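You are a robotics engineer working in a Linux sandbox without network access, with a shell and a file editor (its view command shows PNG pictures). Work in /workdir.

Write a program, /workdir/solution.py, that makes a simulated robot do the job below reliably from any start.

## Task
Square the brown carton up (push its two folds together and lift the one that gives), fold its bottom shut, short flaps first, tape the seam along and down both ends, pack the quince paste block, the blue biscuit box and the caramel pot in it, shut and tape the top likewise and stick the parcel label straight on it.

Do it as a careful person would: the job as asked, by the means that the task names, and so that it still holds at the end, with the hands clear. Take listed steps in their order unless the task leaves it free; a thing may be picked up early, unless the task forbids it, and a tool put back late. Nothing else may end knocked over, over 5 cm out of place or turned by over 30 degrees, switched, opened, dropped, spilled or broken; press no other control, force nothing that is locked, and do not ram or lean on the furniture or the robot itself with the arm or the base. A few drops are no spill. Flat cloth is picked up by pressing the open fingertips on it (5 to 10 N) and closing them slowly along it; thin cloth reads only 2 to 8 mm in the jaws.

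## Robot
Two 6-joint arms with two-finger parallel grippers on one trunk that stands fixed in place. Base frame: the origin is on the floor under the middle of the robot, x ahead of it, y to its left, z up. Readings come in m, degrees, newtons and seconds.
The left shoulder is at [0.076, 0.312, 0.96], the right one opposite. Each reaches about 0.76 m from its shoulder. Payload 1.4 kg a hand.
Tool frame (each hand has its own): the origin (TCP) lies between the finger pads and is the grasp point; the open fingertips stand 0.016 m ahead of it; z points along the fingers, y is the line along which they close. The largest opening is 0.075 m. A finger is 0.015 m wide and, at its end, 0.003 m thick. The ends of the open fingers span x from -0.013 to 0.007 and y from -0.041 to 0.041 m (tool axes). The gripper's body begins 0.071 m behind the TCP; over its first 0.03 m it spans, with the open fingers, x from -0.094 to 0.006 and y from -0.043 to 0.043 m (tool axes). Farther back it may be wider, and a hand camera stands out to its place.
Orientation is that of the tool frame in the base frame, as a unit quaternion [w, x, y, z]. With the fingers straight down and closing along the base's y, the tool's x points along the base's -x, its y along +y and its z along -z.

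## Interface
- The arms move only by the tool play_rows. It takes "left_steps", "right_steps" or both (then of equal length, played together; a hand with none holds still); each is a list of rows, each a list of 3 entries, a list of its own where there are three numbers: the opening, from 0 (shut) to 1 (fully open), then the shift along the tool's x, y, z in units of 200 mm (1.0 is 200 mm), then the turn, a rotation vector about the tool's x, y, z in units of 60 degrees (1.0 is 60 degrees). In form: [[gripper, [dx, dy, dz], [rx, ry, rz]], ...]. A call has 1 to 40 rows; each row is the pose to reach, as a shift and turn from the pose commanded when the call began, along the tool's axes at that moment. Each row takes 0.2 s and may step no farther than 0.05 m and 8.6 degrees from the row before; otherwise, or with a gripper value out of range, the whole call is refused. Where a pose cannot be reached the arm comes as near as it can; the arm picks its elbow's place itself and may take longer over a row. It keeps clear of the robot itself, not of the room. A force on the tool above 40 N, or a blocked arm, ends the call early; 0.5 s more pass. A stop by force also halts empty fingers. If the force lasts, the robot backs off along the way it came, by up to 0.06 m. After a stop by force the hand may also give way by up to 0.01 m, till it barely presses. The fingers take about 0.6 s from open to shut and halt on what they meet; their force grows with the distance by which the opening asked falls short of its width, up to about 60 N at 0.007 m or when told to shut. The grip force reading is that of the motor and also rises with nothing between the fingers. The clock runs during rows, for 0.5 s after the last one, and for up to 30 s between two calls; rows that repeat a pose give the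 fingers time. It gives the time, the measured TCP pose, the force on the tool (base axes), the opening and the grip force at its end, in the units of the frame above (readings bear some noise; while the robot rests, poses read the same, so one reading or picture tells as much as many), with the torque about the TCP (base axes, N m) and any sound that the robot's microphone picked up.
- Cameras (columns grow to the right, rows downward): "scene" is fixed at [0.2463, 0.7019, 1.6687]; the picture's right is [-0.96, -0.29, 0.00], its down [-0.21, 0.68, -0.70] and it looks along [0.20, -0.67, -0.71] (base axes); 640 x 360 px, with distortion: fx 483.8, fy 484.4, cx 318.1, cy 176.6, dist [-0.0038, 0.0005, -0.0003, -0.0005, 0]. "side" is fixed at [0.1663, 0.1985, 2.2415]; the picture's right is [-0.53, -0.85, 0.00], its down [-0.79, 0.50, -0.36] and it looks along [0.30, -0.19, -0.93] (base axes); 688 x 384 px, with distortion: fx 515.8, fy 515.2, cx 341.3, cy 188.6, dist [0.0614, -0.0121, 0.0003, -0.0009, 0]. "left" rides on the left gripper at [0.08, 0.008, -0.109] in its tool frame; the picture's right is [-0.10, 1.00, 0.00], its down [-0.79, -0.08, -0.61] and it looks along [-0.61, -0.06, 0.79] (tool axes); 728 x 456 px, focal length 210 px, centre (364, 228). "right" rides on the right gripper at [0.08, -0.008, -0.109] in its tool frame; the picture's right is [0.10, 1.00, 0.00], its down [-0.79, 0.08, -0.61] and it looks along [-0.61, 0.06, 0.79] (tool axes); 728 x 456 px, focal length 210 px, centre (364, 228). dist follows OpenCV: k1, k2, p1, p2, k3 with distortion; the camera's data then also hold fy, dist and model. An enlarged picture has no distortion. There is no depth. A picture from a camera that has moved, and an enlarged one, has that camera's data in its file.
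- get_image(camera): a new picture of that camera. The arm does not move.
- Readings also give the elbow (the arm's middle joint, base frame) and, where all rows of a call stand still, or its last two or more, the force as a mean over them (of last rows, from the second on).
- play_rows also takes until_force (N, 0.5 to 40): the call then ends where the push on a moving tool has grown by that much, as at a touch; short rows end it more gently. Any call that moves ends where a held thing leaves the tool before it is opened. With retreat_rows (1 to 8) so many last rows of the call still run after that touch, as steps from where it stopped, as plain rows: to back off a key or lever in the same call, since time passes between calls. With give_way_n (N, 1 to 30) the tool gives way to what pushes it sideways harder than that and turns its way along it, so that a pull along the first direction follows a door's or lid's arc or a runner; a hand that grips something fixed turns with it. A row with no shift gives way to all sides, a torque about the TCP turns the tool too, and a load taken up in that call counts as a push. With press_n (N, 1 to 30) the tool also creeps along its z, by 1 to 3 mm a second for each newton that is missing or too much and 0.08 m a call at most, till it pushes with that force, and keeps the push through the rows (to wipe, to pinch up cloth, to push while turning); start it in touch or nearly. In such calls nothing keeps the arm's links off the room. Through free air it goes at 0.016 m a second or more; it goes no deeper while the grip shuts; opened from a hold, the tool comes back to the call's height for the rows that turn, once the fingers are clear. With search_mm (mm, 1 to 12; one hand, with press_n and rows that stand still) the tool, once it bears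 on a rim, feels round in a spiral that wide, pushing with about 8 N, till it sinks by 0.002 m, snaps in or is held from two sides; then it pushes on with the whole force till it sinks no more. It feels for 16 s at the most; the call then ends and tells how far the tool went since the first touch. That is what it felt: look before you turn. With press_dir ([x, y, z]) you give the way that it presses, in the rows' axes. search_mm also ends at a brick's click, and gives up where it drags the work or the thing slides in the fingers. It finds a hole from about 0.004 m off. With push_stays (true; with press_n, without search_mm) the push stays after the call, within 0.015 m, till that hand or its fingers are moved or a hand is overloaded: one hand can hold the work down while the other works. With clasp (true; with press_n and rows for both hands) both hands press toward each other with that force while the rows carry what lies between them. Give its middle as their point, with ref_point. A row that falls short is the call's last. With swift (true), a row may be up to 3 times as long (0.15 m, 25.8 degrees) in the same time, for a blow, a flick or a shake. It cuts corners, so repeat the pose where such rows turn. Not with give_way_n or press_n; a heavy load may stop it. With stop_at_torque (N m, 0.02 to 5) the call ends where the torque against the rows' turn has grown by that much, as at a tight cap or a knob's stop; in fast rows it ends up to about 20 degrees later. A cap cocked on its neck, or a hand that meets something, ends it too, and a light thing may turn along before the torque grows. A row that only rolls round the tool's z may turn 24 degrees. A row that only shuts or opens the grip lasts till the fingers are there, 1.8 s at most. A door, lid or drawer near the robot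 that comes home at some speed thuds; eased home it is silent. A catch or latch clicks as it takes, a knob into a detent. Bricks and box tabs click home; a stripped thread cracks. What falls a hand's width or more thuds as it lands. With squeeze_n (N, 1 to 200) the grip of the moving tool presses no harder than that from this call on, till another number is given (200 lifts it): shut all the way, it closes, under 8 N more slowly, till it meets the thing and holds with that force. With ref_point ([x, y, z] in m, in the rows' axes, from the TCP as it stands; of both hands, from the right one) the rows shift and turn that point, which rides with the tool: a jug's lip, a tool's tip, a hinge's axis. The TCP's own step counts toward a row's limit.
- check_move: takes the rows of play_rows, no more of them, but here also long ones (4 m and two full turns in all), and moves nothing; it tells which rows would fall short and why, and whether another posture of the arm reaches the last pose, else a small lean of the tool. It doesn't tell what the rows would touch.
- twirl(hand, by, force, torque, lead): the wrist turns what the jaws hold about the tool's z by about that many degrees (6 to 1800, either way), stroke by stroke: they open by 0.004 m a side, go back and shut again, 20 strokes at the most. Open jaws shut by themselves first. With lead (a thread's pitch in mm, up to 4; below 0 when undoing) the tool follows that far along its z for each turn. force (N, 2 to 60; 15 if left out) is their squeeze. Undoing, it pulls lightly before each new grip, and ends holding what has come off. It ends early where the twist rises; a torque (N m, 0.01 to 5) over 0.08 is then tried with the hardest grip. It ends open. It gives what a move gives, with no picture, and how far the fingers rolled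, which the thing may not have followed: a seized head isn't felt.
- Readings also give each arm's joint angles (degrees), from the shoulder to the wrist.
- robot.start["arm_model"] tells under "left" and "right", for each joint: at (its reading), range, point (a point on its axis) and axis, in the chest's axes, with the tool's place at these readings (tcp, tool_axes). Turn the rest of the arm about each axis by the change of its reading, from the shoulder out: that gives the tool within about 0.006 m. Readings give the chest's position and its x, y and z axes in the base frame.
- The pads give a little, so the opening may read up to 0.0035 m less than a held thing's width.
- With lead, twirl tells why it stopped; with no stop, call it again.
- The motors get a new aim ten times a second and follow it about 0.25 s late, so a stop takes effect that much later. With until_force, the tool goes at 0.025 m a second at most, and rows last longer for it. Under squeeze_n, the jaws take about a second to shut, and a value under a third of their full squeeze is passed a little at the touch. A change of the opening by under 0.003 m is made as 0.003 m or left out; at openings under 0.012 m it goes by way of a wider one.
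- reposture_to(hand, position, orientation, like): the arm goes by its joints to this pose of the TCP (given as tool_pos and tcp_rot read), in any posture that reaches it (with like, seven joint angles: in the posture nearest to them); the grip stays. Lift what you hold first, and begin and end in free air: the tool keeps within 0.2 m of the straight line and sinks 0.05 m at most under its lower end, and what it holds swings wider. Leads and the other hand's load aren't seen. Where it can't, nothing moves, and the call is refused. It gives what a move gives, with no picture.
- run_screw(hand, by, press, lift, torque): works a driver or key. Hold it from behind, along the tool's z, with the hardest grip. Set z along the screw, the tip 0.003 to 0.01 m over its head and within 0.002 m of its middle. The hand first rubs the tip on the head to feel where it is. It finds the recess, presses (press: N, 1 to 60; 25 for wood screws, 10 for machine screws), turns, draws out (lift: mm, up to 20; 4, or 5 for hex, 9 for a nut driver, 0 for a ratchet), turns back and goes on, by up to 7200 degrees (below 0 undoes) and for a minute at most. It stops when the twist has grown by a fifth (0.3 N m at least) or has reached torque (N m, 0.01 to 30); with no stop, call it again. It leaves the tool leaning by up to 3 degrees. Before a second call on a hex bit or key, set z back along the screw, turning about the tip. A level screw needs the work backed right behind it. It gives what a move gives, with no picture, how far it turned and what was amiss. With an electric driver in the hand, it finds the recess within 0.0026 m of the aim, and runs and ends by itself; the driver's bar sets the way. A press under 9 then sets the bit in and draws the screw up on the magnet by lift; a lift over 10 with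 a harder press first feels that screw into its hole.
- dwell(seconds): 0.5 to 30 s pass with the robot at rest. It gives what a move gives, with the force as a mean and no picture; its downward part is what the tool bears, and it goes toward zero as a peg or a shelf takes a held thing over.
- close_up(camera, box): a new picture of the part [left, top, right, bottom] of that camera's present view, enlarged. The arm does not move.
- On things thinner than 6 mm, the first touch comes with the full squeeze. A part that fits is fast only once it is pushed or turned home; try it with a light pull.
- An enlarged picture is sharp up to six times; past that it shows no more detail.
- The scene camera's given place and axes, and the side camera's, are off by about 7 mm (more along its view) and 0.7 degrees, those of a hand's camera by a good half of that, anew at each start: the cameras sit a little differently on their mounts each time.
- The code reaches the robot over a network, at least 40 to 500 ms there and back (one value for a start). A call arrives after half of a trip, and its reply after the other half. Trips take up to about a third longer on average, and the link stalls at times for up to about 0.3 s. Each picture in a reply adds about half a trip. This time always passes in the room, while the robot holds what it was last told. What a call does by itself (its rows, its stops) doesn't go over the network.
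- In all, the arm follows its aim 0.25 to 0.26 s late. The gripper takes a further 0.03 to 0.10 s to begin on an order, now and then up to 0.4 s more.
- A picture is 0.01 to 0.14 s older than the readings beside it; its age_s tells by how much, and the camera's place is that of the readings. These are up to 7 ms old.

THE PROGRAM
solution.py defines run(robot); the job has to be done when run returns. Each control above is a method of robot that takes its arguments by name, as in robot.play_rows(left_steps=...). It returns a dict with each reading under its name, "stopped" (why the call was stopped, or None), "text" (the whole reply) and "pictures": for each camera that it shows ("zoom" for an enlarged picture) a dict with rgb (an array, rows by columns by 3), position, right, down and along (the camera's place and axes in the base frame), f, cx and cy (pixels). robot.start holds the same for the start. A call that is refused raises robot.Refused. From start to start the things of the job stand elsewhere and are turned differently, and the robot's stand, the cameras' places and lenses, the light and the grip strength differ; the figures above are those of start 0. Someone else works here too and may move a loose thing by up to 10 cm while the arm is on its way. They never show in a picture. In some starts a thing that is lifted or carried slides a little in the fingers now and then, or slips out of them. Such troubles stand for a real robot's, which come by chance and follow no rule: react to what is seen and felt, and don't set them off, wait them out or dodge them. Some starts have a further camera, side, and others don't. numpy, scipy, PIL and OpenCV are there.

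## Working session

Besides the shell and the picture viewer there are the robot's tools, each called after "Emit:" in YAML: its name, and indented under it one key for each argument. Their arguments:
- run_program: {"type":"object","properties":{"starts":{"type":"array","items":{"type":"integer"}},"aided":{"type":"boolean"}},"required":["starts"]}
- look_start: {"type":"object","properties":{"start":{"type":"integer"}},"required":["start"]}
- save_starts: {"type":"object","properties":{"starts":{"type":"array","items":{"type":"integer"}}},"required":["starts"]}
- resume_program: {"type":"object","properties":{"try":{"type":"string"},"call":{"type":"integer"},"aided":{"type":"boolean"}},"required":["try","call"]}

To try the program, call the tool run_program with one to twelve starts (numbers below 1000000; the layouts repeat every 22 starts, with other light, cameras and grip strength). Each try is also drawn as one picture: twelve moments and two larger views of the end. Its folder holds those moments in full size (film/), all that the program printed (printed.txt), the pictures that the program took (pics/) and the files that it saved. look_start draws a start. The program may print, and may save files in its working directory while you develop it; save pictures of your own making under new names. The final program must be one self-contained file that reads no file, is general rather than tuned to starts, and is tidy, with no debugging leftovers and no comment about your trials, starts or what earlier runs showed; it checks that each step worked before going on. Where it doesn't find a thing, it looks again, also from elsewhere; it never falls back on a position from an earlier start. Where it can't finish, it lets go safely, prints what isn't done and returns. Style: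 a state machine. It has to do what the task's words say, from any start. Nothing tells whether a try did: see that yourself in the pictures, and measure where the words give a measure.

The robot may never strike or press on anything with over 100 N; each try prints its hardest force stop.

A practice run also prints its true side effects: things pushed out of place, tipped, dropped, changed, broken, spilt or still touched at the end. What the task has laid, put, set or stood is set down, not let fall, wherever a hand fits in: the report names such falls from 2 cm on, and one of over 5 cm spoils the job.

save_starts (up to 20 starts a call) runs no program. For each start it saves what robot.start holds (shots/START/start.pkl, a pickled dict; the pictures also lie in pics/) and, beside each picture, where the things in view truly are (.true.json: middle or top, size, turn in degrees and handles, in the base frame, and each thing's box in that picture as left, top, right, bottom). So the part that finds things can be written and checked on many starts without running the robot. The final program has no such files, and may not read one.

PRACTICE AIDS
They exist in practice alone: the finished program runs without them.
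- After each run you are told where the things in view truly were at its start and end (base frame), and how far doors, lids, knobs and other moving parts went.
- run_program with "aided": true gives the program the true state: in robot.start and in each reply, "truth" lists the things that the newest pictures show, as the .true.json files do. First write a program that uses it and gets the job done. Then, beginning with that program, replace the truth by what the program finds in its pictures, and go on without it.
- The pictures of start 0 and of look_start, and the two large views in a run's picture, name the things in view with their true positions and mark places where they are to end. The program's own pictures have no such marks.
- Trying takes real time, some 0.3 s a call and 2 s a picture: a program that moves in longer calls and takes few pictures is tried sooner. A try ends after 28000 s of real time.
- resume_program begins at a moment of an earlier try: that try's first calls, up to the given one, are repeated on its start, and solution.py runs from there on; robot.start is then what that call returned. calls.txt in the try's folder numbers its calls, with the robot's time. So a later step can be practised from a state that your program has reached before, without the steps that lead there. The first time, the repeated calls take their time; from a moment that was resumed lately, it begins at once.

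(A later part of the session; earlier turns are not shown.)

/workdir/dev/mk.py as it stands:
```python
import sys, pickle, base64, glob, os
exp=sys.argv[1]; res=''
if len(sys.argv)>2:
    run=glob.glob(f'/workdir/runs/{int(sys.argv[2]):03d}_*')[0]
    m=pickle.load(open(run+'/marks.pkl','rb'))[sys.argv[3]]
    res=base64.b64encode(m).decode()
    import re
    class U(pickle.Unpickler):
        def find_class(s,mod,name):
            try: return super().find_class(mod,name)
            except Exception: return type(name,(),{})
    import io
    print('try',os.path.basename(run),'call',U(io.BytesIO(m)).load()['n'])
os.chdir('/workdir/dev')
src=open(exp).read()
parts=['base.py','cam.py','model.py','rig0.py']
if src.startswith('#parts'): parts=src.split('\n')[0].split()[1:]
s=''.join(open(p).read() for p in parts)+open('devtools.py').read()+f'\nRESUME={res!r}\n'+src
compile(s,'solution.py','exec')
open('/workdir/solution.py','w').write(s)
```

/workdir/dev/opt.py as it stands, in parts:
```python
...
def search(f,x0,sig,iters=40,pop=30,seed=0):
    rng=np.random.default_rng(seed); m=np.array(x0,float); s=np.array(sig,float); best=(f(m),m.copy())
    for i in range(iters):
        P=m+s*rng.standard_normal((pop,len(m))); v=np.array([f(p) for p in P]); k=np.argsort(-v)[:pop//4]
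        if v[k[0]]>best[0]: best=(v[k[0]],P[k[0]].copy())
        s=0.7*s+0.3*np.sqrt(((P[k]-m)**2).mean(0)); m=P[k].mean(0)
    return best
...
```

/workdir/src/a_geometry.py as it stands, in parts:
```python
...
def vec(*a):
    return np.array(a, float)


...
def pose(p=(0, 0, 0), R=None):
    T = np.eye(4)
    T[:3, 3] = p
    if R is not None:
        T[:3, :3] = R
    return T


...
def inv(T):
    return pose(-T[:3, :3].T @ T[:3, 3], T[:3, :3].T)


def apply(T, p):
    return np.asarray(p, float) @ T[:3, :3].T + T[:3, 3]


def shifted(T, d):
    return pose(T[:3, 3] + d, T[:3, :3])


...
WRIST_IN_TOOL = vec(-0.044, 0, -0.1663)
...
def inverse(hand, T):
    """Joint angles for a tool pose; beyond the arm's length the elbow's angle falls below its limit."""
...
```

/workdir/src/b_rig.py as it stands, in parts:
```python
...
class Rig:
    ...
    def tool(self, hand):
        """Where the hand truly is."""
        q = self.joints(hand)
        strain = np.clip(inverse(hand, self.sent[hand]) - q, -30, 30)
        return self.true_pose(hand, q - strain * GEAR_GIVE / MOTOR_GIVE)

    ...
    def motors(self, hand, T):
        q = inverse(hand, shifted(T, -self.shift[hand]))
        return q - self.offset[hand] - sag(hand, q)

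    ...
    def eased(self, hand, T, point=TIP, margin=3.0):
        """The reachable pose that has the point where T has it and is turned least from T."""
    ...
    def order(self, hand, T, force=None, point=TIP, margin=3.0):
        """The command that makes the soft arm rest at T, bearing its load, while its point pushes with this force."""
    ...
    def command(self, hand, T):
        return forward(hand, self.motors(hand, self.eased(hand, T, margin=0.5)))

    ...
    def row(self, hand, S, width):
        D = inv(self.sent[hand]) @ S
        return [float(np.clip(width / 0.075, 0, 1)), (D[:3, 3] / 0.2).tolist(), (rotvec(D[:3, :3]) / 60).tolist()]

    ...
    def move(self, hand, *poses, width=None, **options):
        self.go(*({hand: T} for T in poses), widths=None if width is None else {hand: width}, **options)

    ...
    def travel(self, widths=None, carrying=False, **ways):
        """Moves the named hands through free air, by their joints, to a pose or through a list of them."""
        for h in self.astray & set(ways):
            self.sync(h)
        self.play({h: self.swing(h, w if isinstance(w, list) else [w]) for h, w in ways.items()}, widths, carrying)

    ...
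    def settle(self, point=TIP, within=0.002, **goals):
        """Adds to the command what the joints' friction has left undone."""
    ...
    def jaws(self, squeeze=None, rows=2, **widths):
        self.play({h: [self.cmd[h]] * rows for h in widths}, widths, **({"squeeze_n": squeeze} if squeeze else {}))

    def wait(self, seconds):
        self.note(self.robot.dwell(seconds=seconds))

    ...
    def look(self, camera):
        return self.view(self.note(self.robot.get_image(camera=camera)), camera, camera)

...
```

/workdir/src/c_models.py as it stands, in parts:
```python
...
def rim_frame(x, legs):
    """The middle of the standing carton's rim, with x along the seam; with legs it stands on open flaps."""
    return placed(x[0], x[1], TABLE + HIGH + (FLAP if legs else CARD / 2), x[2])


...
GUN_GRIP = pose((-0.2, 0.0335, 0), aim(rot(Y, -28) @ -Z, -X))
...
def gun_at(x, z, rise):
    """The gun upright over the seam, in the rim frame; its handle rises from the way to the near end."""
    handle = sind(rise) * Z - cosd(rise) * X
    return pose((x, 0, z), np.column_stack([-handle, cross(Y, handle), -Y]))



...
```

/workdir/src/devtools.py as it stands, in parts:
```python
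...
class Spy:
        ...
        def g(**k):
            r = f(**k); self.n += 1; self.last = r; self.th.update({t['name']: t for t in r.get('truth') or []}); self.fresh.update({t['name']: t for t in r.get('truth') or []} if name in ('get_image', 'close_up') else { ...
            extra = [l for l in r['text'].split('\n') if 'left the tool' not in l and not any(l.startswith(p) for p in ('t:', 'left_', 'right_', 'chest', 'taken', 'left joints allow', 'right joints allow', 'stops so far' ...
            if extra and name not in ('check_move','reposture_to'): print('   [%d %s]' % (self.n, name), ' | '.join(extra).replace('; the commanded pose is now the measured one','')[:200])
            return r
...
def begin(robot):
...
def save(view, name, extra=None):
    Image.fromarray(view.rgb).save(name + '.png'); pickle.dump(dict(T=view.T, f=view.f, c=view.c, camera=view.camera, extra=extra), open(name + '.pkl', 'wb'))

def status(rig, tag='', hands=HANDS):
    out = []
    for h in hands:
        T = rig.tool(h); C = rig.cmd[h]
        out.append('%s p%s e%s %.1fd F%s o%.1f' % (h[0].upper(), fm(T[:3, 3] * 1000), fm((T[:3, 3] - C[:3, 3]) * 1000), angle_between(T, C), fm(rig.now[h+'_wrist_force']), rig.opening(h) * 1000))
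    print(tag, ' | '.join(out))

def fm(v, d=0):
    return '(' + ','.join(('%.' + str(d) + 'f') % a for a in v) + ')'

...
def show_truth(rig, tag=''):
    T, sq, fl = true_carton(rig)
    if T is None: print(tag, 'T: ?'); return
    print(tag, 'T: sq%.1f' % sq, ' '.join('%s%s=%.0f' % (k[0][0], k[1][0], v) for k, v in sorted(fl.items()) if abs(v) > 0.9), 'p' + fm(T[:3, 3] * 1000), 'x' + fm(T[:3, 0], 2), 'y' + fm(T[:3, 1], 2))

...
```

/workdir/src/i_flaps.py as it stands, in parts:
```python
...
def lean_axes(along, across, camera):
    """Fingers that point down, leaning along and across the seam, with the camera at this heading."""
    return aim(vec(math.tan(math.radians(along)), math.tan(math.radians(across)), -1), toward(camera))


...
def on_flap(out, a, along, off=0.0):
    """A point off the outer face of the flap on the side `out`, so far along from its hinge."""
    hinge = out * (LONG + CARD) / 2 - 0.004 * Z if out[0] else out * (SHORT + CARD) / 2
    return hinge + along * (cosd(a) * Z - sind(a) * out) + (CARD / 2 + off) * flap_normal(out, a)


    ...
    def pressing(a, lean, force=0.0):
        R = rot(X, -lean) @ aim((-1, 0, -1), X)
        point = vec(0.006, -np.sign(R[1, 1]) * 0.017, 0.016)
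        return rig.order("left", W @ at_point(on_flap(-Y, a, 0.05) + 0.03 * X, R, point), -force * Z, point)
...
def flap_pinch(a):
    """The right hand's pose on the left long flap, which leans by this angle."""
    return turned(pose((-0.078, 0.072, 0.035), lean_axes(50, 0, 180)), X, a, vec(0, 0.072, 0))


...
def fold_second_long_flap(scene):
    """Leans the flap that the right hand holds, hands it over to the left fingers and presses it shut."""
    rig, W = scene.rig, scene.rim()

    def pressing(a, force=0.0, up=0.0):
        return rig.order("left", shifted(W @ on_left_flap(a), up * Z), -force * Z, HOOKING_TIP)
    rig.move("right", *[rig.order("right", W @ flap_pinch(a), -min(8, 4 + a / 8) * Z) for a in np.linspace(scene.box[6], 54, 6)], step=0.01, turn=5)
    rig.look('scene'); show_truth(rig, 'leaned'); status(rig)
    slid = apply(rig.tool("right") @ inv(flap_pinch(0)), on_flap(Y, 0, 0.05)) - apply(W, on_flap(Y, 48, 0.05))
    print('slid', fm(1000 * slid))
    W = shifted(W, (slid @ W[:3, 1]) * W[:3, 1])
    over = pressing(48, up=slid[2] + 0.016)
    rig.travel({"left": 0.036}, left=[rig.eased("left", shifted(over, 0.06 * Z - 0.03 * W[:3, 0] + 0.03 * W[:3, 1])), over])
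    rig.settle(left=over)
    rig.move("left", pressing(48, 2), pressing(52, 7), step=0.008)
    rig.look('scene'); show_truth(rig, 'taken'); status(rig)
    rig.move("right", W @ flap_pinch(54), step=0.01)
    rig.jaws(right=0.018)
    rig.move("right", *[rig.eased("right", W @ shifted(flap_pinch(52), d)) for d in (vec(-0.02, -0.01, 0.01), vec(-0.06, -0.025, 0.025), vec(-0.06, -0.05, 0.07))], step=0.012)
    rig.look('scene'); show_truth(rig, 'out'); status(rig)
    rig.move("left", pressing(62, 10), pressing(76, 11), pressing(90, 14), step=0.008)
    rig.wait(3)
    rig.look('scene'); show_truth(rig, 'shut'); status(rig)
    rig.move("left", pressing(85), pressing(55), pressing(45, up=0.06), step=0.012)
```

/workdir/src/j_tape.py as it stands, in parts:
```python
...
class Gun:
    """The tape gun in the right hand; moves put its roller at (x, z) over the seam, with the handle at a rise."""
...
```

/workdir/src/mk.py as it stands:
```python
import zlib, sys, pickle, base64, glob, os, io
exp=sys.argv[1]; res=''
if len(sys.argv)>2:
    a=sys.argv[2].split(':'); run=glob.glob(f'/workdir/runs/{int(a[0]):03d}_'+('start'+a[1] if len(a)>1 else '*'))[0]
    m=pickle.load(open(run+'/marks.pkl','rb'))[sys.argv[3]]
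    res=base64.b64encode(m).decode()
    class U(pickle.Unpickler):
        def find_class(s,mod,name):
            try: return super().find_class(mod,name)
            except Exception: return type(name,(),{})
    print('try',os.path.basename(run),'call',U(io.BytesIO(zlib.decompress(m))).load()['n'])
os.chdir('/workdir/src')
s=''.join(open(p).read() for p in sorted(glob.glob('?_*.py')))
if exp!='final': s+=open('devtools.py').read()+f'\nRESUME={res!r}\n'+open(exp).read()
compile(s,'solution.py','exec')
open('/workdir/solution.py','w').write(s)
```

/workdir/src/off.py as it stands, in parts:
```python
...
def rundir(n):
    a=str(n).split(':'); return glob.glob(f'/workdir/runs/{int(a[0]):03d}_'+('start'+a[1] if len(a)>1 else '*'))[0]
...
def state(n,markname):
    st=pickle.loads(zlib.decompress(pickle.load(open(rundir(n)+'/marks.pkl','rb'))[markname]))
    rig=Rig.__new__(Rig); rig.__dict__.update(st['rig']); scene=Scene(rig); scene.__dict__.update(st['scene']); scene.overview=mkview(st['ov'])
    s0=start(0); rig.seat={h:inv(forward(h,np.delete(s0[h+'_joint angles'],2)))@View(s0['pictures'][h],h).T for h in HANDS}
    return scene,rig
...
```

```bash
cd /workdir/src; python3 - <<'E'
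s=open('i_flaps.py').read()
s=s.replace("pose((-0.078, 0.072, 0.035), lean_axes(50, 0, 180))","pose((-0.082, 0.072, 0.04), lean_axes(38, 0, 180))")
s=s.replace('''    rig.move("right", *[rig.order("right", W @ flap_pinch(a), -min(8, 4 + a / 8) * Z) for a in np.linspace(scene.box[6], 54, 6)], step=0.01, turn=5)
    rig.look('scene'); show_truth(rig, 'leaned'); status(rig)
''','''    for a in np.linspace(scene.box[6], 54, 6):
        rig.move("right", rig.order("right", W @ flap_pinch(a), -min(8, 4 + a / 8) * Z), step=0.01, turn=4)
        rig.look('scene'); show_truth(rig, 'a%.0f' % a); status(rig, '', ['right'])
''')
open('i_flaps.py','w').write(s)
E
cat > /tmp/t.py <<'E'
exec(open('/workdir/src/off.py').read())
scene,rig=state('67:13','firstT')
for spot,legs in (((.45,-.21,-7),False),((.427,-.221,-21),True),((.411,.004,88),False),((.411,.004,88),True)):
    W=rim_frame(spot,legs)
    print([fm(rig.motors('right',W@flap_pinch(a))) for a in (0,54)])
E
python3 /tmp/t.py; python3 mk.py x5.py 67:13 firstT
```

```text
['(37,6,127,17,116,35)', '(5,8,161,-47,61,47)']
['(39,5,110,43,123,52)', '(15,-20,160,-23,82,60)']
['(31,8,123,26,59,-53)', '(20,63,55,100,37,-70)']
['(31,3,112,42,59,-53)', '(20,60,47,112,37,-70)']
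try 067_start13 call 374
```

Emit:
resume_program:
  try: "067_start13"
  call: 374
  aided: true

```text
start 13: the program ran to its end; ended at 673 s after 21 calls; force stops 1, the hardest at 47 N; side effects: gal carton front top is still touched; gal carton back top is still touched; picture: runs/070_start13/film.png
truly, at the start (base frame, m): brown carton middle [0.475, -0.08, 0.742], turned -90.0 degrees; quince paste block middle [0.361, 0.182, 0.758], turned -178.0 degrees; brown carton inside top [0.43, -0.08, 0.813], turned -90.0 degrees; blue biscuit box middle [0.61, 0.275, 0.761], turned -114.0 degrees; caramel pot middle [0.45, 0.358, 0.764], turned 125.0 degrees; parcel label middle [0.665, 0.11, 0.815], turned -90.0 degrees; brown carton front bottom flap middle [0.389, -0.08, 0.742], turned to 0.0 degrees (shut 90.0, open 0.0); brown carton left bottom flap middle [0.393, -0.045, 0.748], turned to 0.0 degrees (shut 90.0, open 0.0); brown carton back bottom flap middle [0.389, -0.22, 0.751], turned to 0.0 degrees (shut 90.0, open 0.0); brown carton right bottom flap middle [0.393, -0.255, 0.744], turned to -0.0 degrees (shut 90.0, open 0.0); brown carton left wall middle [0.475, -0.045, 0.748], turned to 2.0 degrees (shut 90.0, open 0.0); brown carton back wall middle [0.475, -0.22, 0.751], turned to 178.0 degrees (shut 90.0, open 0.0); brown carton right wall middle [0.475, -0.255, 0.744], turned to 2.0 degrees (shut 90.0, open 0.0); brown carton left top flap middle [0.557, -0.045, 0.748], turned to 0.0 degrees (shut 90.0, open 0.0); brown carton front top flap middle [0.561, -0.08, 0.742], turned to 0.0 degrees (shut 90.0, open 0.0); brown carton back top flap middle [0.561, -0.22, 0.751], turned to 0.0 degrees (shut 90.0, open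 0.0)
truly, at the end (base frame, m): brown carton middle [0.46, -0.151, 0.803], turned -9.0 degrees; quince paste block middle [0.467, -0.226, 0.811], turned -10.0 degrees; brown carton inside top [0.449, -0.218, 0.753], turned -9.0 degrees; parcel label middle [0.665, 0.11, 0.815], turned -90.0 degrees; brown carton left top flap middle [0.377, -0.214, 0.846], turned to 86.7 degrees (shut 90.0, open 0.0); brown carton front top flap middle [0.455, -0.181, 0.876], turned to 45.1 degrees (shut 90.0, open 0.0); brown carton left wall middle [0.343, -0.205, 0.797], turned to 90.0 degrees (shut 90.0, open 0.0); brown carton back top flap middle [0.44, -0.271, 0.868], turned to 48.9 degrees (shut 90.0, open 0.0); brown carton left bottom flap middle [0.379, -0.207, 0.751], turned to 89.7 degrees (shut 90.0, open 0.0); brown carton front bottom flap middle [0.455, -0.182, 0.75], turned to 90.0 degrees (shut 90.0, open 0.0); brown carton back wall middle [0.437, -0.292, 0.792], turned to 90.0 degrees (shut 90.0, open 0.0); brown carton right top flap middle [0.518, -0.236, 0.846], turned to 86.6 degrees (shut 90.0, open 0.0); brown carton right bottom flap middle [0.519, -0.229, 0.751], turned to 89.7 degrees (shut 90.0, open 0.0); brown carton right wall middle [0.554, -0.238, 0.798], turned to 90.0 degrees (shut 90.0, open 0.0); red tape gun middle [0.521, -0.471, 0.769], turned 11.0 degrees; label feeder middle [0.691, 0.11, 0.777], turned -90.0 degrees
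truly, parts that move: brown carton front bottom flap turns from 90 (shut) to 0 (open) degrees: 0 at the start, 0 to 90 on the way, 90 at the end; brown carton left bottom flap turns from 90 (shut) to 0 (open) degrees: 0 at the start, 0 to 89.7 on the way, 89.7 at the end; brown carton back bottom flap turns from 90 (shut) to 0 (open) degrees: 0 at the start, 0 to 0 on the way, 0 at the end; brown carton right bottom flap turns from 90 (shut) to 0 (open) degrees: -0 at the start, -0 to 89.7 on the way, 89.7 at the end; brown carton left wall turns from 90 (shut) to 0 (open) degrees: 2 at the start, 2 to 90 on the way, 90 at the end; brown carton back wall turns from 90 (shut) to 0 (open) degrees: 178 at the start, 90 to 178 on the way, 90 at the end; brown carton right wall turns from 90 (shut) to 0 (open) degrees: 2 at the start, 2 to 90 on the way, 90 at the end; brown carton left top flap turns from 90 (shut) to 0 (open) degrees: 0 at the start, 0 to 86.7 on the way, 86.7 at the end
   spot (0.45,-0.21,-7.00) 7.2
   confirm (-0,1,0) 0.89
a-3 T: sq90.0 bt=49 fb=90 ft=-2 lb=90 lt=87 rb=90 rt=86 p(446,-210,793) x(-0.00,0.00,1.00) y(-1.00,0.09,-0.00)
 R p(375,-125,880) e(11,7,11) 3.3d F(2,-1,3) o2.9
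a9 T: sq90.0 bt=49 fb=90 ft=8 lb=90 lt=87 rb=90 rt=86 p(446,-210,793) x(-0.01,0.00,1.00) y(-1.00,0.10,-0.01)
 R p(374,-133,880) e(20,13,19) 5.7d F(1,2,3) o2.9
a20 T: sq90.0 bt=49 fb=90 ft=19 lb=90 lt=87 rb=90 rt=86 p(446,-210,793) x(-0.01,0.00,1.00) y(-1.00,0.10,-0.01)
 R p(375,-138,879) e(32,20,30) 9.1d F(5,4,5) o2.9
a31 T: sq90.0 bt=49 fb=90 ft=30 lb=90 lt=87 rb=90 rt=86 p(446,-211,793) x(-0.00,0.00,1.00) y(-0.99,0.10,-0.00)
 R p(374,-145,876) e(41,23,41) 12.0d F(5,4,5) o2.9
a43 T: sq90.0 bt=49 fb=90 ft=42 lb=90 lt=87 rb=90 rt=86 p(445,-213,792) x(-0.00,0.00,1.00) y(-0.99,0.11,-0.00)
 R p(374,-151,873) e(39,20,44) 12.4d F(2,2,7) o2.9
   [395 play_rows] stopped in row 4 (right hand): the force on the tool passed its limit at 47 N (the readings are from after the stop)
TROUBLE stopped in row 4 (right hand): the force on the tool passed its limit at 47 N (the readings are from after the stop); the commanded pose is now the measured one
```

```bash
cd /workdir/src; python3 - <<'E'
s=open('i_flaps.py').read()
s=s.replace("pose((-0.082, 0.072, 0.04), lean_axes(38, 0, 180))","pose((-0.085, 0.072, 0.04), lean_axes(40, 0, 180))")
a=s.index('    for a in np.linspace(scene.box[6], 54, 6):')
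s=s[:a]+'''    rig.move("right", *[rig.order("right", W @ flap_pinch(a), -min(8, 4 + a / 8) * Z) for a in np.linspace(scene.box[6], 42, 6)], step=0.01, turn=4)
    rig.look('scene'); show_truth(rig, 'leaned'); status(rig)
    slid = apply(rig.tool("right") @ inv(flap_pinch(0)), on_flap(Y, 0, 0.05)) - apply(W, on_flap(Y, 41, 0.05))
    print('slid', fm(1000 * slid))
    W = shifted(W, (slid @ W[:3, 1]) * W[:3, 1])
    over = pressing(41, up=slid[2] + 0.016)
    rig.travel({"left": 0.036}, left=[rig.eased("left", shifted(over, 0.06 * Z - 0.03 * W[:3, 0] + 0.03 * W[:3, 1])), over])
    rig.settle(left=over)
    rig.move("left", pressing(41, 2), pressing(45, 8), step=0.008)
    rig.look('scene'); show_truth(rig, 'taken'); status(rig)
    rig.move("right", W @ flap_pinch(42), step=0.01)
    rig.jaws(right=0.014)
    rig.move("right", *[rig.eased("right", W @ shifted(flap_pinch(41), d)) for d in (vec(-0.025, -0.004, 0.008), vec(-0.06, -0.015, 0.025), vec(-0.06, -0.05, 0.07))], step=0.012)
    rig.look('scene'); show_truth(rig, 'out'); status(rig)
    rig.move("left", pressing(58, 10), pressing(76, 11), pressing(90, 14), step=0.008)
    rig.wait(3)
    rig.look('scene'); show_truth(rig, 'shut'); status(rig)
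    rig.move("left", pressing(85), pressing(55), pressing(45, up=0.06), step=0.012)
'''
open('i_flaps.py','w').write(s)
s=open('j_tape.py').read().replace("flap_pinch(54)","flap_pinch(42)")
open('j_tape.py','w').write(s)
E
python3 mk.py x5.py 67:13 firstT
```

```text
try 067_start13 call 374
```

Emit:
resume_program:
  try: "067_start13"
  call: 374
  aided: true

```text
start 13: the program ran to its end; ended at 789 s after 81 calls; force stops 0; side effects: gal carton front top is still touched; gal gun is still touched; picture: runs/071_start13/film.png
truly, at the start (base frame, m): brown carton middle [0.475, -0.08, 0.742], turned -90.0 degrees; quince paste block middle [0.361, 0.182, 0.758], turned -178.0 degrees; brown carton inside top [0.43, -0.08, 0.813], turned -90.0 degrees; blue biscuit box middle [0.61, 0.275, 0.761], turned -114.0 degrees; caramel pot middle [0.45, 0.358, 0.764], turned 125.0 degrees; parcel label middle [0.665, 0.11, 0.815], turned -90.0 degrees; brown carton front bottom flap middle [0.389, -0.08, 0.742], turned to 0.0 degrees (shut 90.0, open 0.0); brown carton left bottom flap middle [0.393, -0.045, 0.748], turned to 0.0 degrees (shut 90.0, open 0.0); brown carton back bottom flap middle [0.389, -0.22, 0.751], turned to 0.0 degrees (shut 90.0, open 0.0); brown carton right bottom flap middle [0.393, -0.255, 0.744], turned to -0.0 degrees (shut 90.0, open 0.0); brown carton left wall middle [0.475, -0.045, 0.748], turned to 2.0 degrees (shut 90.0, open 0.0); brown carton back wall middle [0.475, -0.22, 0.751], turned to 178.0 degrees (shut 90.0, open 0.0); brown carton right wall middle [0.475, -0.255, 0.744], turned to 2.0 degrees (shut 90.0, open 0.0); brown carton left top flap middle [0.557, -0.045, 0.748], turned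 to 0.0 degrees (shut 90.0, open 0.0); brown carton front top flap middle [0.561, -0.08, 0.742], turned to 0.0 degrees (shut 90.0, open 0.0); brown carton back top flap middle [0.561, -0.22, 0.751], turned to 0.0 degrees (shut 90.0, open 0.0)
truly, at the end (base frame, m): brown carton middle [0.452, -0.141, 0.792], turned -6.0 degrees; quince paste block middle [0.463, -0.215, 0.806], turned -7.0 degrees; brown carton inside top [0.444, -0.212, 0.748], turned -6.0 degrees; parcel label middle [0.665, 0.11, 0.815], turned -90.0 degrees; brown carton front top flap middle [0.448, -0.176, 0.843], turned to 90.3 degrees (shut 90.0, open 0.0); red tape gun middle [0.239, -0.198, 0.963], turned 3.0 degrees; brown carton left top flap middle [0.373, -0.205, 0.839], turned to 90.0 degrees (shut 90.0, open 0.0); brown carton back top flap middle [0.44, -0.248, 0.843], turned to 90.3 degrees (shut 90.0, open 0.0); brown carton right top flap middle [0.515, -0.219, 0.839], turned to 90.0 degrees (shut 90.0, open 0.0); brown carton front bottom flap middle [0.448, -0.176, 0.742], turned to 90.0 degrees (shut 90.0, open 0.0); brown carton left wall middle [0.338, -0.201, 0.792], turned to 89.9 degrees (shut 90.0, open 0.0); brown carton left bottom flap middle [0.373, -0.205, 0.745], turned to 89.7 degrees (shut 90.0, open 0.0); brown carton right wall middle [0.55, -0.223, 0.792], turned to 89.9 degrees (shut 90.0, open 0.0); brown carton back wall middle [0.436, -0.284, 0.792], turned to 90.1 degrees (shut 90.0, open 0.0); label feeder middle [0.691, 0.11, 0.777], turned -90.0 degrees; carton leaflet middle [0.879, -0.23, 0.873], turned -90.0 degrees
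truly, parts that move: brown carton front bottom flap turns from 90 (shut) to 0 (open) degrees: 0 at the start, 0 to 90 on the way, 90 at the end; brown carton left bottom flap turns from 90 (shut) to 0 (open) degrees: 0 at the start, 0 to 89.7 on the way, 89.7 at the end; brown carton back bottom flap turns from 90 (shut) to 0 (open) degrees: 0 at the start, 0 to 0 on the way, 0 at the end; brown carton right bottom flap turns from 90 (shut) to 0 (open) degrees: -0 at the start, -0 to 89.7 on the way, 89.7 at the end; brown carton left wall turns from 90 (shut) to 0 (open) degrees: 2 at the start, 2 to 90 on the way, 89.9 at the end; brown carton back wall turns from 90 (shut) to 0 (open) degrees: 178 at the start, 90 to 178 on the way, 90.1 at the end; brown carton right wall turns from 90 (shut) to 0 (open) degrees: 2 at the start, 2 to 90 on the way, 89.9 at the end; brown carton left top flap turns from 90 (shut) to 0 (open) degrees: 0 at the start, 0 to 90.1 on the way, 90 at the end
   spot (0.45,-0.21,-7.00) 6.9
   confirm (-0,1,0) 0.89
leaned T: sq90.0 bt=49 fb=90 ft=41 lb=90 lt=87 rb=90 rt=86 p(444,-212,792) x(-0.00,-0.00,1.00) y(-0.99,0.10,-0.00)
 L p(336,278,1075) e(1,1,-0) 0.5d F(1,0,1) o33.8 | R p(369,-150,872) e(38,20,44) 12.7d F(-1,3,7) o2.9
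slid (-2,5,-1)
taken T: sq90.0 bt=49 fb=90 ft=42 lb=90 lt=87 rb=90 rt=86 p(444,-212,792) x(-0.00,0.00,1.00) y(-0.99,0.10,-0.00)
 L p(450,-178,900) e(31,-31,70) 13.5d F(3,-5,10) o36.2 | R p(369,-150,872) e(38,20,44) 12.7d F(2,1,6) o2.9
out T: sq90.0 bt=49 fb=90 ft=42 lb=90 lt=87 rb=90 rt=86 p(444,-212,792) x(-0.00,-0.00,1.00) y(-0.99,0.10,-0.00)
 L p(449,-178,899) e(30,-31,69) 13.4d F(0,0,9) o36.2 | R p(304,-190,940) e(-2,1,-3) 0.3d F(-2,-0,-2) o13.8
shut T: sq90.0 bt=49 fb=90 ft=90 lb=90 lt=90 rb=90 rt=90 p(444,-212,792) x(-0.00,-0.00,1.00) y(-0.99,0.10,-0.00)
 L p(447,-192,868) e(58,-62,117) 23.3d F(-1,2,15) o35.8 | R p(304,-191,940) e(-2,1,-3) 0.4d F(-0,1,-0) o13.8
longT box (444,-212,-6,90,49,87,50,87) e (5,0,-0,-0,2,-12,-2,-11)  a0.97
MARK longT 402 t 697.1
 slid (-0.1,0.9,3.1) [[90.  7.]]   confirm (3,-0,-0) 0.71
   hold (-52,1,11)
held box (444,-212,-6,90,90,90,90,90) e (5,6,3,2,-0,0,-8,-0)  a0.46
 slid (0.6,0.9,1.3) [[90.  9.]] 128,-52(127,3,-51)0 120,-52(124,1,-52)0 120,-52(124,1,-52)0 120,-52(123,0,-55)0 120,-52(123,-2,-63)1 120,-50(122,-4,-60)1   [432 play_rows] heard: snap, rip
 120,-31(121,0,-37)2 120,-31(122,-0,-30)2 120,-14(121,2,-19)2 120,-14(122,1,-10)2 120,-12(112,4,5)2 124,22(124,-2,27)2 124,22(123,-1,27)2 102,22(101,1,21)2   [440 play_rows] heard: snap, rip
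 100,14(98,-7,12)3 80,14(96,-4,11)3 60,14(72,-2,12)4 45,14(48,-1,12)5 slid (-0.1,1.0,2.4) [[88. 10.]] 20,14(15,-0,12)6 -10,14(-14,-0,12)7 -40,14(-44,1,12)8 -70,14(-73,-0,13)9 -95,14(-168,-14,-46)10 -100,20(-104,8,12)10 slid (-0.3,0.8,2.6) [[83. 10.]] -129,18(-125,5,22)10   [455 play_rows] right hand out of reach, approached as far as the arm can: row 6 (row 6: the arm would meet the robot's body; short by 0.004 m and 0.0 degrees)
TROUBLE the right hand can't get there
```

```bash
cd /workdir; cat dev/gunm.py | head -30; python3 - <<'E'
from PIL import Image
im=Image.open('/workdir/runs/071_start13/film.png').convert('RGB'); im.crop((0,200,1280,1000)).save('/tmp/m.png')
E
grep -A3 "MARK longB\|hold" runs/064_start13/printed.txt | cut -c1-1500
```

```text
# ---------------------------------------------------------------- the tape gun
# Gun frame: origin in the middle of the roller, x from the handle to the roller, y toward the blade.

ROLLER = 0.012
GUN_MIDDLE = vec(-0.1415, 0.0505, 0)


def gun_grip(tilt, back=0.205):
    """The tool's pose in the gun frame."""
    return pose((-back, 0.0335, 0.0), aim(rot(Y, -tilt) @ -Z, -X))


def gun_at(roller, travel, rise):
    """The gun upright over its way, the handle raised from the direction of travel."""
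    handle = math.cos(math.radians(rise)) * travel + math.sin(math.radians(rise)) * Z
    across = np.cross(Z, travel)
    return pose(roller, np.column_stack([-handle, np.cross(across, -handle), across]))
   hold (-53,0,8)
held box (426,-219,-22,90,90,90,90,90) e (11,5,-0,6,-0,0,-6,0)  a0.56
 slid (-0.9,0.7,-0.7) [[94.  8.]]  128,-52 (128,1,-52) 0 ;  120,-52 (117,3,-52) 1 ;  120,-50 (118,2,-50) 1 ;  120,-31 (118,-3,-33) 2 ;  120,-14 (118,-2,-15) 3 ;  120,-12 (116,-1,-10) 3 ;  124,22 (125,0,24) 3 ;  102,22 (102,1,25) 3 ;  100,14 (99,-6,11) 4 ;  80,14 (98,-5,11) 4 ;  60,14 (69,-0,12) 5 ;  45,14 (47,1,12) 6 ; slid (0.4,0.7,0.0) [[98.  9.]]  20,14 (13,1,12) 7 ;  -10,14 (-14,0,12) 8 ;  -40,14 (-45,0,10) 10 ;  -70,14 (-69,-3,10) 12 ;  -95,14 (-92,-1,11) 13 ;  -100,20 (-102,5,16) 13 ; slid (-0.1,0.1,0.5) [[92. 10.]]  -129,18 (-127,4,19) 13 ;  -126,-32 (-127,-0,-30) 13 ;  -118,-33 (-120,-1,-33) 13 ;  -120,-32 (-120,-1,-34) 13 ;  -120,-32 (-121,-1,-35) 14 ;  -120,-26 (-120,-2,-29) 14 ;  -120,-16 (-120,-1,-18) 15 ;  -120,-35 (-120,2,-26) 16 ;  -120,-50 (-120,3,-45) 17 ;  -120,-50 (-120,3,-49) 17 ;   [195 play_rows] heard: snap
  -120,-50 (-123,2,-54) 17 ;
```

View /tmp/m.png

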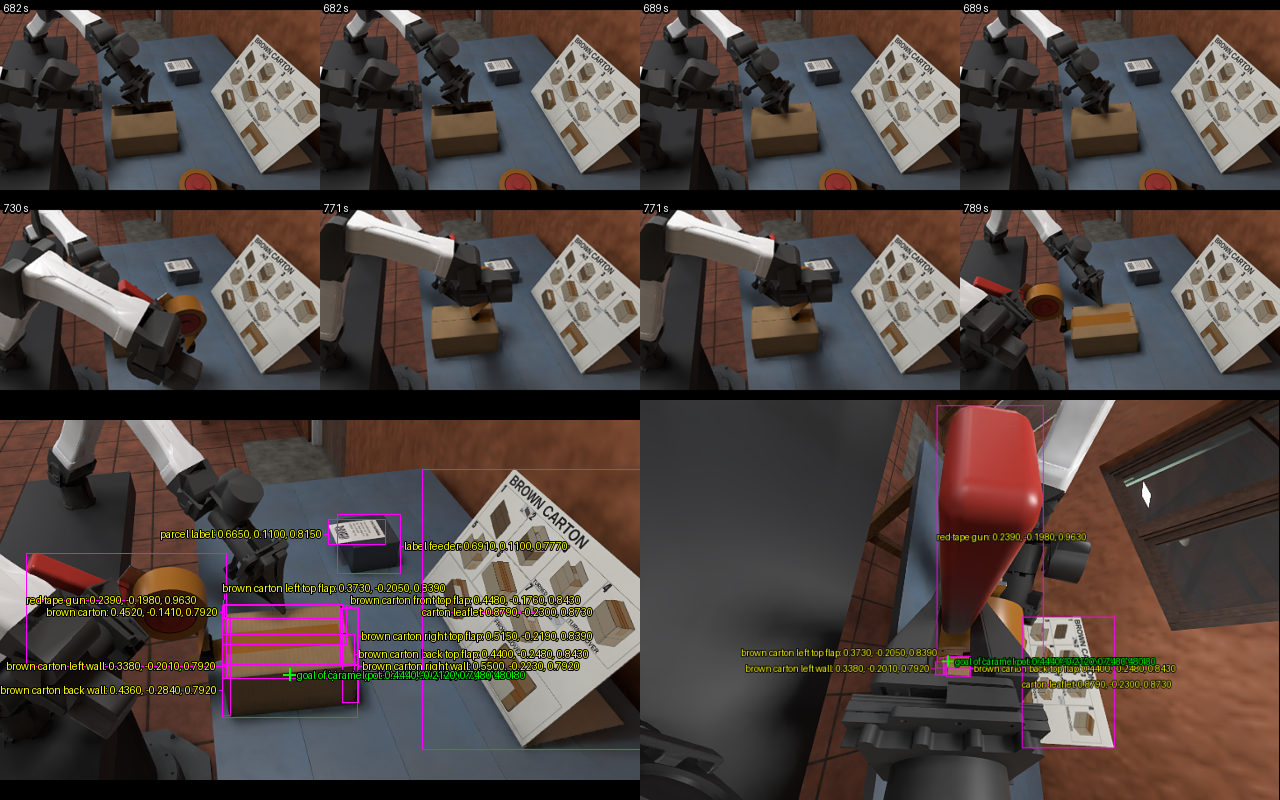

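```bash
cd /workdir; cat > /tmp/t.py <<'E'
exec(open('/workdir/src/off.py').read())
for r,m,legs in (('71:13','longT',False),('64:13','tapedB',True)):
    scene,rig=state(r,m); gun=Gun(scene); rig.load['right']=(4.5*Z,apply(inv(GUN_GRIP),(-0.115,0.05,0)))
    for w,p in (((.128,-.052,80),(0,0)),((.1205,-.052,80),(-4,0)),((.1205,-.052,80),(-11,0)),((.1205,-.014,80),(-12,0)),((.1,.014,76),(0,-11)),((-.095,.014,45),(0,-11)),((-.126,-.032,44),(0,0)),((-.12,-.05,44),(5,0))):
        T=gun.W@gun_at(*w)@GUN_GRIP; C=gun.order(*w,p); g=inv(gun.W)@C@inv(GUN_GRIP)
        print(w,p,fm(rig.motors('right',T)),fm(rig.motors('right',C)),'cmd roller',fm(1000*g[:3,3]),'cam',fm(1000*apply(C,(.08,0,-.109))))
E
python3 /tmp/t.py
```

```text
(0.128, -0.052, 80) (0, 0) (-10,56,49,74,28,78) (-10,54,48,73,23,78) cmd roller (144,18,-19) cam (539,-287,1139)
(0.1205, -0.052, 80) (-4, 0) (-10,53,54,72,28,78) (-10,52,54,79,24,81) cmd roller (81,25,-26) cam (543,-284,1133)
(0.1205, -0.052, 80) (-11, 0) (-10,53,54,72,28,78) (-9,53,55,87,24,87) cmd roller (13,33,-24) cam (560,-280,1117)
(0.1205, -0.014, 80) (-12, 0) (-10,53,45,81,28,78) (-9,53,47,87,25,88) cmd roller (56,30,2) cam (560,-279,1157)
(0.1, 0.014, 76) (0, -11) (-11,40,63,73,28,77) (-11,42,64,73,35,77) cmd roller (85,-29,-26) cam (505,-269,1144)
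(-0.095, 0.014, 45) (0, -11) (-23,-31,151,52,20,49) (-23,-30,152,57,29,53) cmd roller (-151,-19,-39) cam (156,-231,1100)
(-0.126, -0.032, 44) (0, 0) (-29,-28,161,54,20,32) (-29,-29,161,53,14,31) cmd roller (-108,10,-4) cam (108,-240,1064)
(-0.12, -0.05, 44) (5, 0) (-28,-24,164,43,20,36) (-28,-25,162,35,12,32) cmd roller (-56,-1,18) cam (115,-246,1032)
(0.128, -0.052, 80) (0, 0) (-15,32,75,53,30,99) (-15,30,74,51,25,98) cmd roller (143,19,-19) cam (498,-314,1207)
(0.1205, -0.052, 80) (-4, 0) (-15,30,78,52,30,99) (-15,29,78,58,24,102) cmd roller (78,27,-25) cam (501,-313,1202)
(0.1205, -0.052, 80) (-11, 0) (-15,30,78,52,30,99) (-14,29,80,71,20,108) cmd roller (-18,38,-11) cam (517,-315,1186)
(0.1205, -0.014, 80) (-12, 0) (-15,30,70,61,30,99) (-13,29,71,82,20,108) cmd roller (-29,40,34) cam (519,-315,1225)
(0.1, 0.014, 76) (0, -11) (-15,20,79,57,30,99) (-15,22,80,60,37,99) cmd roller (85,-28,-26) cam (479,-290,1213)
(-0.095, 0.014, 45) (0, -11) (6,-67,152,30,51,113) (6,-65,154,42,52,117) cmd roller (-160,-34,-69) cam (155,-168,1149)
(-0.126, -0.032, 44) (0, 0) (23,-85,163,32,66,120) (15,-84,161,26,57,116) cmd roller (-106,18,25) cam (87,-165,1146)
(-0.12, -0.05, 44) (5, 0) (19,-86,167,30,63,118) (14,-86,165,18,64,112) cmd roller (-58,-0,49) cam (99,-160,1128)
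```

```bash
cd /workdir/src; cat > x6.py <<'E'
def run(robot):
    scene,rig,_=begin(robot); out=[]; h='right'; robot=rig.robot._r
    gun=Gun(scene); rig.load['right']=(4.5*Z,apply(inv(GUN_GRIP),(-0.115,0.05,0)))
    for legs in (False,True):
      for w,p in (((-.126,-.032,44),(0,0)),((-.12,-.05,44),(5,0))):
        for y in (-.23,-.19,-.15,-.11):
            for hd in (-20,-10,0):
                xs=np.arange(0.52,0.37,-0.006); C=[]
                for x in xs:
                    gun.W=rim_frame((x,y,hd),legs); C.append(rig.command(h,gun.order(*w,p)))
                try: r=robot.check_move(right_steps=[rig.row(h,S,0.075) for S in C])
                except robot.Refused as e: print('refused',e); continue
                out.append((legs,w,y,hd,xs,C,r['text']))
    pickle.dump(out,open('probe.pkl','wb'))
E
python3 mk.py x6.py 71:13 longT
```

```text
try 071_start13 call 402
```

Emit:
resume_program:
  try: "071_start13"
  call: 402

```text
start 13: the program ran to its end; ended at 713 s after 48 calls; force stops 0; side effects: none; picture: runs/072_start13/film.png
truly, at the start (base frame, m): brown carton middle [0.475, -0.08, 0.742], turned -90.0 degrees; quince paste block middle [0.361, 0.182, 0.758], turned -178.0 degrees; brown carton inside top [0.43, -0.08, 0.813], turned -90.0 degrees; blue biscuit box middle [0.61, 0.275, 0.761], turned -114.0 degrees; caramel pot middle [0.45, 0.358, 0.764], turned 125.0 degrees; parcel label middle [0.665, 0.11, 0.815], turned -90.0 degrees; brown carton front bottom flap middle [0.389, -0.08, 0.742], turned to 0.0 degrees (shut 90.0, open 0.0); brown carton left bottom flap middle [0.393, -0.045, 0.748], turned to 0.0 degrees (shut 90.0, open 0.0); brown carton back bottom flap middle [0.389, -0.22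, 0.751], turned to 0.0 degrees (shut 90.0, open 0.0); brown carton right bottom flap middle [0.393, -0.255, 0.744], turned to -0.0 degrees (shut 90.0, open 0.0); brown carton left wall middle [0.475, -0.045, 0.748], turned to 2.0 degrees (shut 90.0, open 0.0); brown carton back wall middle [0.475, -0.22, 0.751], turned to 178.0 degrees (shut 90.0, open 0.0); brown carton right wall middle [0.475, -0.255, 0.744], turned to 2.0 degrees (shut 90.0, open 0.0); brown carton left top flap middle [0.557, -0.045, 0.748], turned to 0.0 degrees (shut 90.0, open 0.0); brown carton front top flap middle [0.561, -0.08, 0.742], turned to 0.0 degrees (shut 90.0, open 0.0); brown carton back top flap middle [0.561, -0.22, 0.751], turned to 0.0 degrees (shut 90.0, open 0.0)
truly, at the end (base frame, m): brown carton middle [0.451, -0.141, 0.792], turned -6.0 degrees; quince paste block middle [0.463, -0.215, 0.806], turned -7.0 degrees; brown carton inside top [0.444, -0.212, 0.748], turned -6.0 degrees; parcel label middle [0.665, 0.11, 0.815], turned -90.0 degrees; brown carton back top flap middle [0.439, -0.257, 0.867], turned to 48.7 degrees (shut 90.0, open 0.0); brown carton left top flap middle [0.373, -0.205, 0.841], turned to 86.6 degrees (shut 90.0, open 0.0); brown carton front top flap middle [0.449, -0.168, 0.866], turned to 49.8 degrees (shut 90.0, open 0.0); brown carton back wall middle [0.437, -0.284, 0.792], turned to 90.0 degrees (shut 90.0, open 0.0); brown carton left wall middle [0.338, -0.201, 0.792], turned to 90.0 degrees (shut 90.0, open 0.0); brown carton right top flap middle [0.515, -0.219, 0.841], turned to 86.7 degrees (shut 90.0, open 0.0); brown carton left bottom flap middle [0.373, -0.205, 0.745], turned to 89.7 degrees (shut 90.0, open 0.0); brown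 carton right wall middle [0.55, -0.223, 0.792], turned to 90.0 degrees (shut 90.0, open 0.0); brown carton front bottom flap middle [0.448, -0.176, 0.742], turned to 90.0 degrees (shut 90.0, open 0.0); red tape gun middle [0.521, -0.471, 0.769], turned 11.0 degrees
truly, parts that move: brown carton front bottom flap turns from 90 (shut) to 0 (open) degrees: 0 at the start, 0 to 90 on the way, 90 at the end; brown carton left bottom flap turns from 90 (shut) to 0 (open) degrees: 0 at the start, 0 to 89.7 on the way, 89.7 at the end; brown carton back bottom flap turns from 90 (shut) to 0 (open) degrees: 0 at the start, 0 to 0 on the way, 0 at the end; brown carton right bottom flap turns from 90 (shut) to 0 (open) degrees: -0 at the start, -0 to 89.7 on the way, 89.7 at the end; brown carton left wall turns from 90 (shut) to 0 (open) degrees: 2 at the start, 2 to 90 on the way, 90 at the end; brown carton back wall turns from 90 (shut) to 0 (open) degrees: 178 at the start, 90 to 178 on the way, 90 at the end; brown carton right wall turns from 90 (shut) to 0 (open) degrees: 2 at the start, 2 to 90 on the way, 90 at the end; brown carton left top flap turns from 90 (shut) to 0 (open) degrees: 0 at the start, 0 to 90 on the way, 86.6 at the end
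```

```bash
cd /workdir; cat > /tmp/t.py <<'E'
exec(open('/workdir/src/off.py').read())
D=pickle.load(open(rundir('72:13')+'/probe.pkl','rb'))
for legs,w,y,hd,xs,C,t in D:
    m=re.search(r'\(row (\d+): (.*?); short by ([\d.]+)',t)
    k=int(m.group(1))-1 if m else len(xs)-1; T=C[k]
    print(int(legs),w[1],y,hd,'x%.0f'%(1000*xs[k]),(m.group(2)[-12:]+m.group(3)) if m else 'ok',fm(inverse('right',T)),'cam',fm(1000*apply(T,(0.08,-0.008,-0.109))),'wr',fm(1000*apply(T,WRIST_IN_TOOL)))
E
python3 /tmp/t.py
```

```text
0 -0.032 -0.23 -20 x424 robot's body0.007 (-4,-87,172,33,37,102) cam (80,-182,1067) wr (121,-304,1021)
0 -0.032 -0.23 -10 x430 robot's body0.004 (-37,-32,163,66,15,20) cam (78,-233,1051) wr (127,-350,999)
0 -0.032 -0.23 0 x478 robot's body0.004 (-35,1,144,73,20,-1) cam (133,-290,1052) wr (198,-398,999)
0 -0.032 -0.19 -20 x370 ok (19,-87,167,35,51,116) cam (64,-166,1099) wr (111,-283,1045)
0 -0.032 -0.19 -10 x430 robot's body0.004 (-9,-74,172,31,26,87) cam (74,-196,1055) wr (134,-311,1011)
0 -0.032 -0.19 0 x442 robot's body0.005 (-30,-16,156,65,17,12) cam (96,-252,1051) wr (163,-359,998)
0 -0.032 -0.15 -20 x370 ok (25,-87,172,25,48,116) cam (51,-167,1085) wr (118,-272,1030)
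0 -0.032 -0.15 -10 x370 ok (28,-87,168,32,55,116) cam (50,-161,1093) wr (110,-273,1043)
0 -0.032 -0.15 0 x412 robot's body0.006 (-14,-55,168,47,15,56) cam (61,-216,1051) wr (136,-320,1003)
0 -0.032 -0.11 -20 x370 ok (40,-68,172,5,56,116) cam (53,-140,1084) wr (135,-238,1035)
0 -0.032 -0.11 -10 x370 ok (35,-81,172,18,54,116) cam (44,-156,1084) wr (122,-256,1034)
0 -0.032 -0.11 0 x376 robot's body0.008 (16,-87,172,33,36,102) cam (38,-183,1067) wr (118,-283,1021)
0 -0.05 -0.23 -20 x412 robot's body0.01 (-26,-61,171,35,17,61) cam (78,-214,1029) wr (133,-336,999)
0 -0.05 -0.23 -10 x418 robot's body0.006 (-41,-25,164,58,12,7) cam (76,-238,1015) wr (130,-360,981)
0 -0.05 -0.23 0 x472 robot's body0.006 (-36,4,144,61,14,-5) cam (138,-293,1015) wr (208,-406,980)
0 -0.05 -0.19 -20 x370 ok (21,-87,170,26,61,112) cam (76,-153,1079) wr (118,-277,1041)
0 -0.05 -0.19 -10 x406 robot's body0.009 (-22,-61,171,39,16,55) cam (63,-214,1023) wr (133,-329,996)
0 -0.05 -0.19 0 x454 robot's body0.003 (-26,-12,156,42,11,19) cam (118,-259,1015) wr (196,-367,984)
0 -0.05 -0.15 -20 x370 ok (28,-74,171,10,60,112) cam (79,-142,1079) wr (138,-259,1039)
0 -0.05 -0.15 -10 x370 ok (30,-87,171,22,64,112) cam (61,-149,1074) wr (117,-268,1037)
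0 -0.05 -0.15 0 x400 robot's body0.004 (-16,-54,170,37,15,49) cam (58,-218,1019) wr (142,-324,994)
0 -0.05 -0.11 -20 x370 ok (39,-58,171,-7,65,112) cam (80,-117,1073) wr (151,-227,1036)
0 -0.05 -0.11 -10 x370 ok (36,-68,171,3,64,112) cam (71,-130,1079) wr (140,-242,1041)
0 -0.05 -0.11 0 x370 ok (21,-76,171,16,47,99) cam (58,-163,1061) wr (137,-271,1034)
1 -0.032 -0.23 -20 x376 he shoulder)0.076 (134,-31,157,87,171,-117) cam (-15,-118,1077) wr (6,-245,1030)
1 -0.032 -0.23 -10 x382 he shoulder)0.103 (-129,21,166,87,93,-65) cam (-47,-245,1010) wr (15,-356,961)
1 -0.032 -0.23 0 x394 he shoulder)0.122 (-111,24,161,87,79,-70) cam (-43,-273,992) wr (27,-384,955)
1 -0.032 -0.19 -20 x370 ok (16,-87,155,42,48,116) cam (40,-177,1151) wr (90,-292,1095)
1 -0.032 -0.19 -10 x370 ok (-23,-79,151,84,18,60) cam (11,-185,1122) wr (65,-302,1075)
1 -0.032 -0.19 0 x376 he shoulder)0.106 (-114,21,165,87,87,-66) cam (-49,-266,1006) wr (29,-369,960)
1 -0.032 -0.15 -20 x370 ok (20,-87,161,32,43,116) cam (34,-181,1137) wr (103,-285,1080)
1 -0.032 -0.15 -10 x370 ok (26,-87,156,38,53,116) cam (28,-175,1145) wr (92,-284,1094)
1 -0.032 -0.15 0 x370 ok (-19,-66,151,85,17,46) cam (19,-203,1125) wr (90,-310,1077)
1 -0.032 -0.11 -20 x370 ok (39,-77,162,18,55,116) cam (32,-159,1134) wr (118,-253,1084)
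1 -0.032 -0.11 -10 x370 ok (31,-86,162,27,50,116) cam (24,-176,1132) wr (105,-273,1080)
1 -0.032 -0.11 0 x370 ok (32,-87,159,35,54,114) cam (18,-175,1135) wr (95,-278,1088)
1 -0.05 -0.23 -20 x370 he shoulder)0.1 (137,-36,162,87,169,-117) cam (-6,-133,1062) wr (17,-261,1017)
1 -0.05 -0.23 -10 x376 this posture0.087 (-121,16,167,87,80,-64) cam (-23,-238,1012) wr (26,-357,966)
1 -0.05 -0.23 0 x388 he shoulder)0.105 (-103,21,161,87,67,-69) cam (-22,-272,995) wr (39,-389,959)
1 -0.05 -0.19 -20 x370 ok (16,-87,158,33,56,112) cam (56,-166,1133) wr (99,-289,1091)
1 -0.05 -0.19 -10 x370 ok (-26,-77,155,77,16,50) cam (17,-190,1088) wr (79,-309,1062)
1 -0.05 -0.19 0 x370 he shoulder)0.089 (-106,17,166,87,73,-65) cam (-27,-259,1009) wr (41,-369,964)
1 -0.05 -0.15 -20 x370 ok (21,-87,164,24,54,112) cam (49,-166,1118) wr (110,-281,1075)
1 -0.05 -0.15 -10 x370 ok (26,-87,160,30,61,112) cam (43,-162,1128) wr (100,-280,1089)
1 -0.05 -0.15 0 x370 ok (-22,-60,154,78,13,32) cam (26,-211,1089) wr (106,-319,1060)
1 -0.05 -0.11 -20 x370 ok (38,-78,166,11,64,112) cam (46,-145,1112) wr (121,-253,1073)
1 -0.05 -0.11 -10 x370 ok (31,-87,165,20,59,112) cam (37,-162,1112) wr (109,-271,1071)
1 -0.05 -0.11 0 x370 ok (26,-87,162,27,55,107) cam (32,-167,1114) wr (105,-278,1080)
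```

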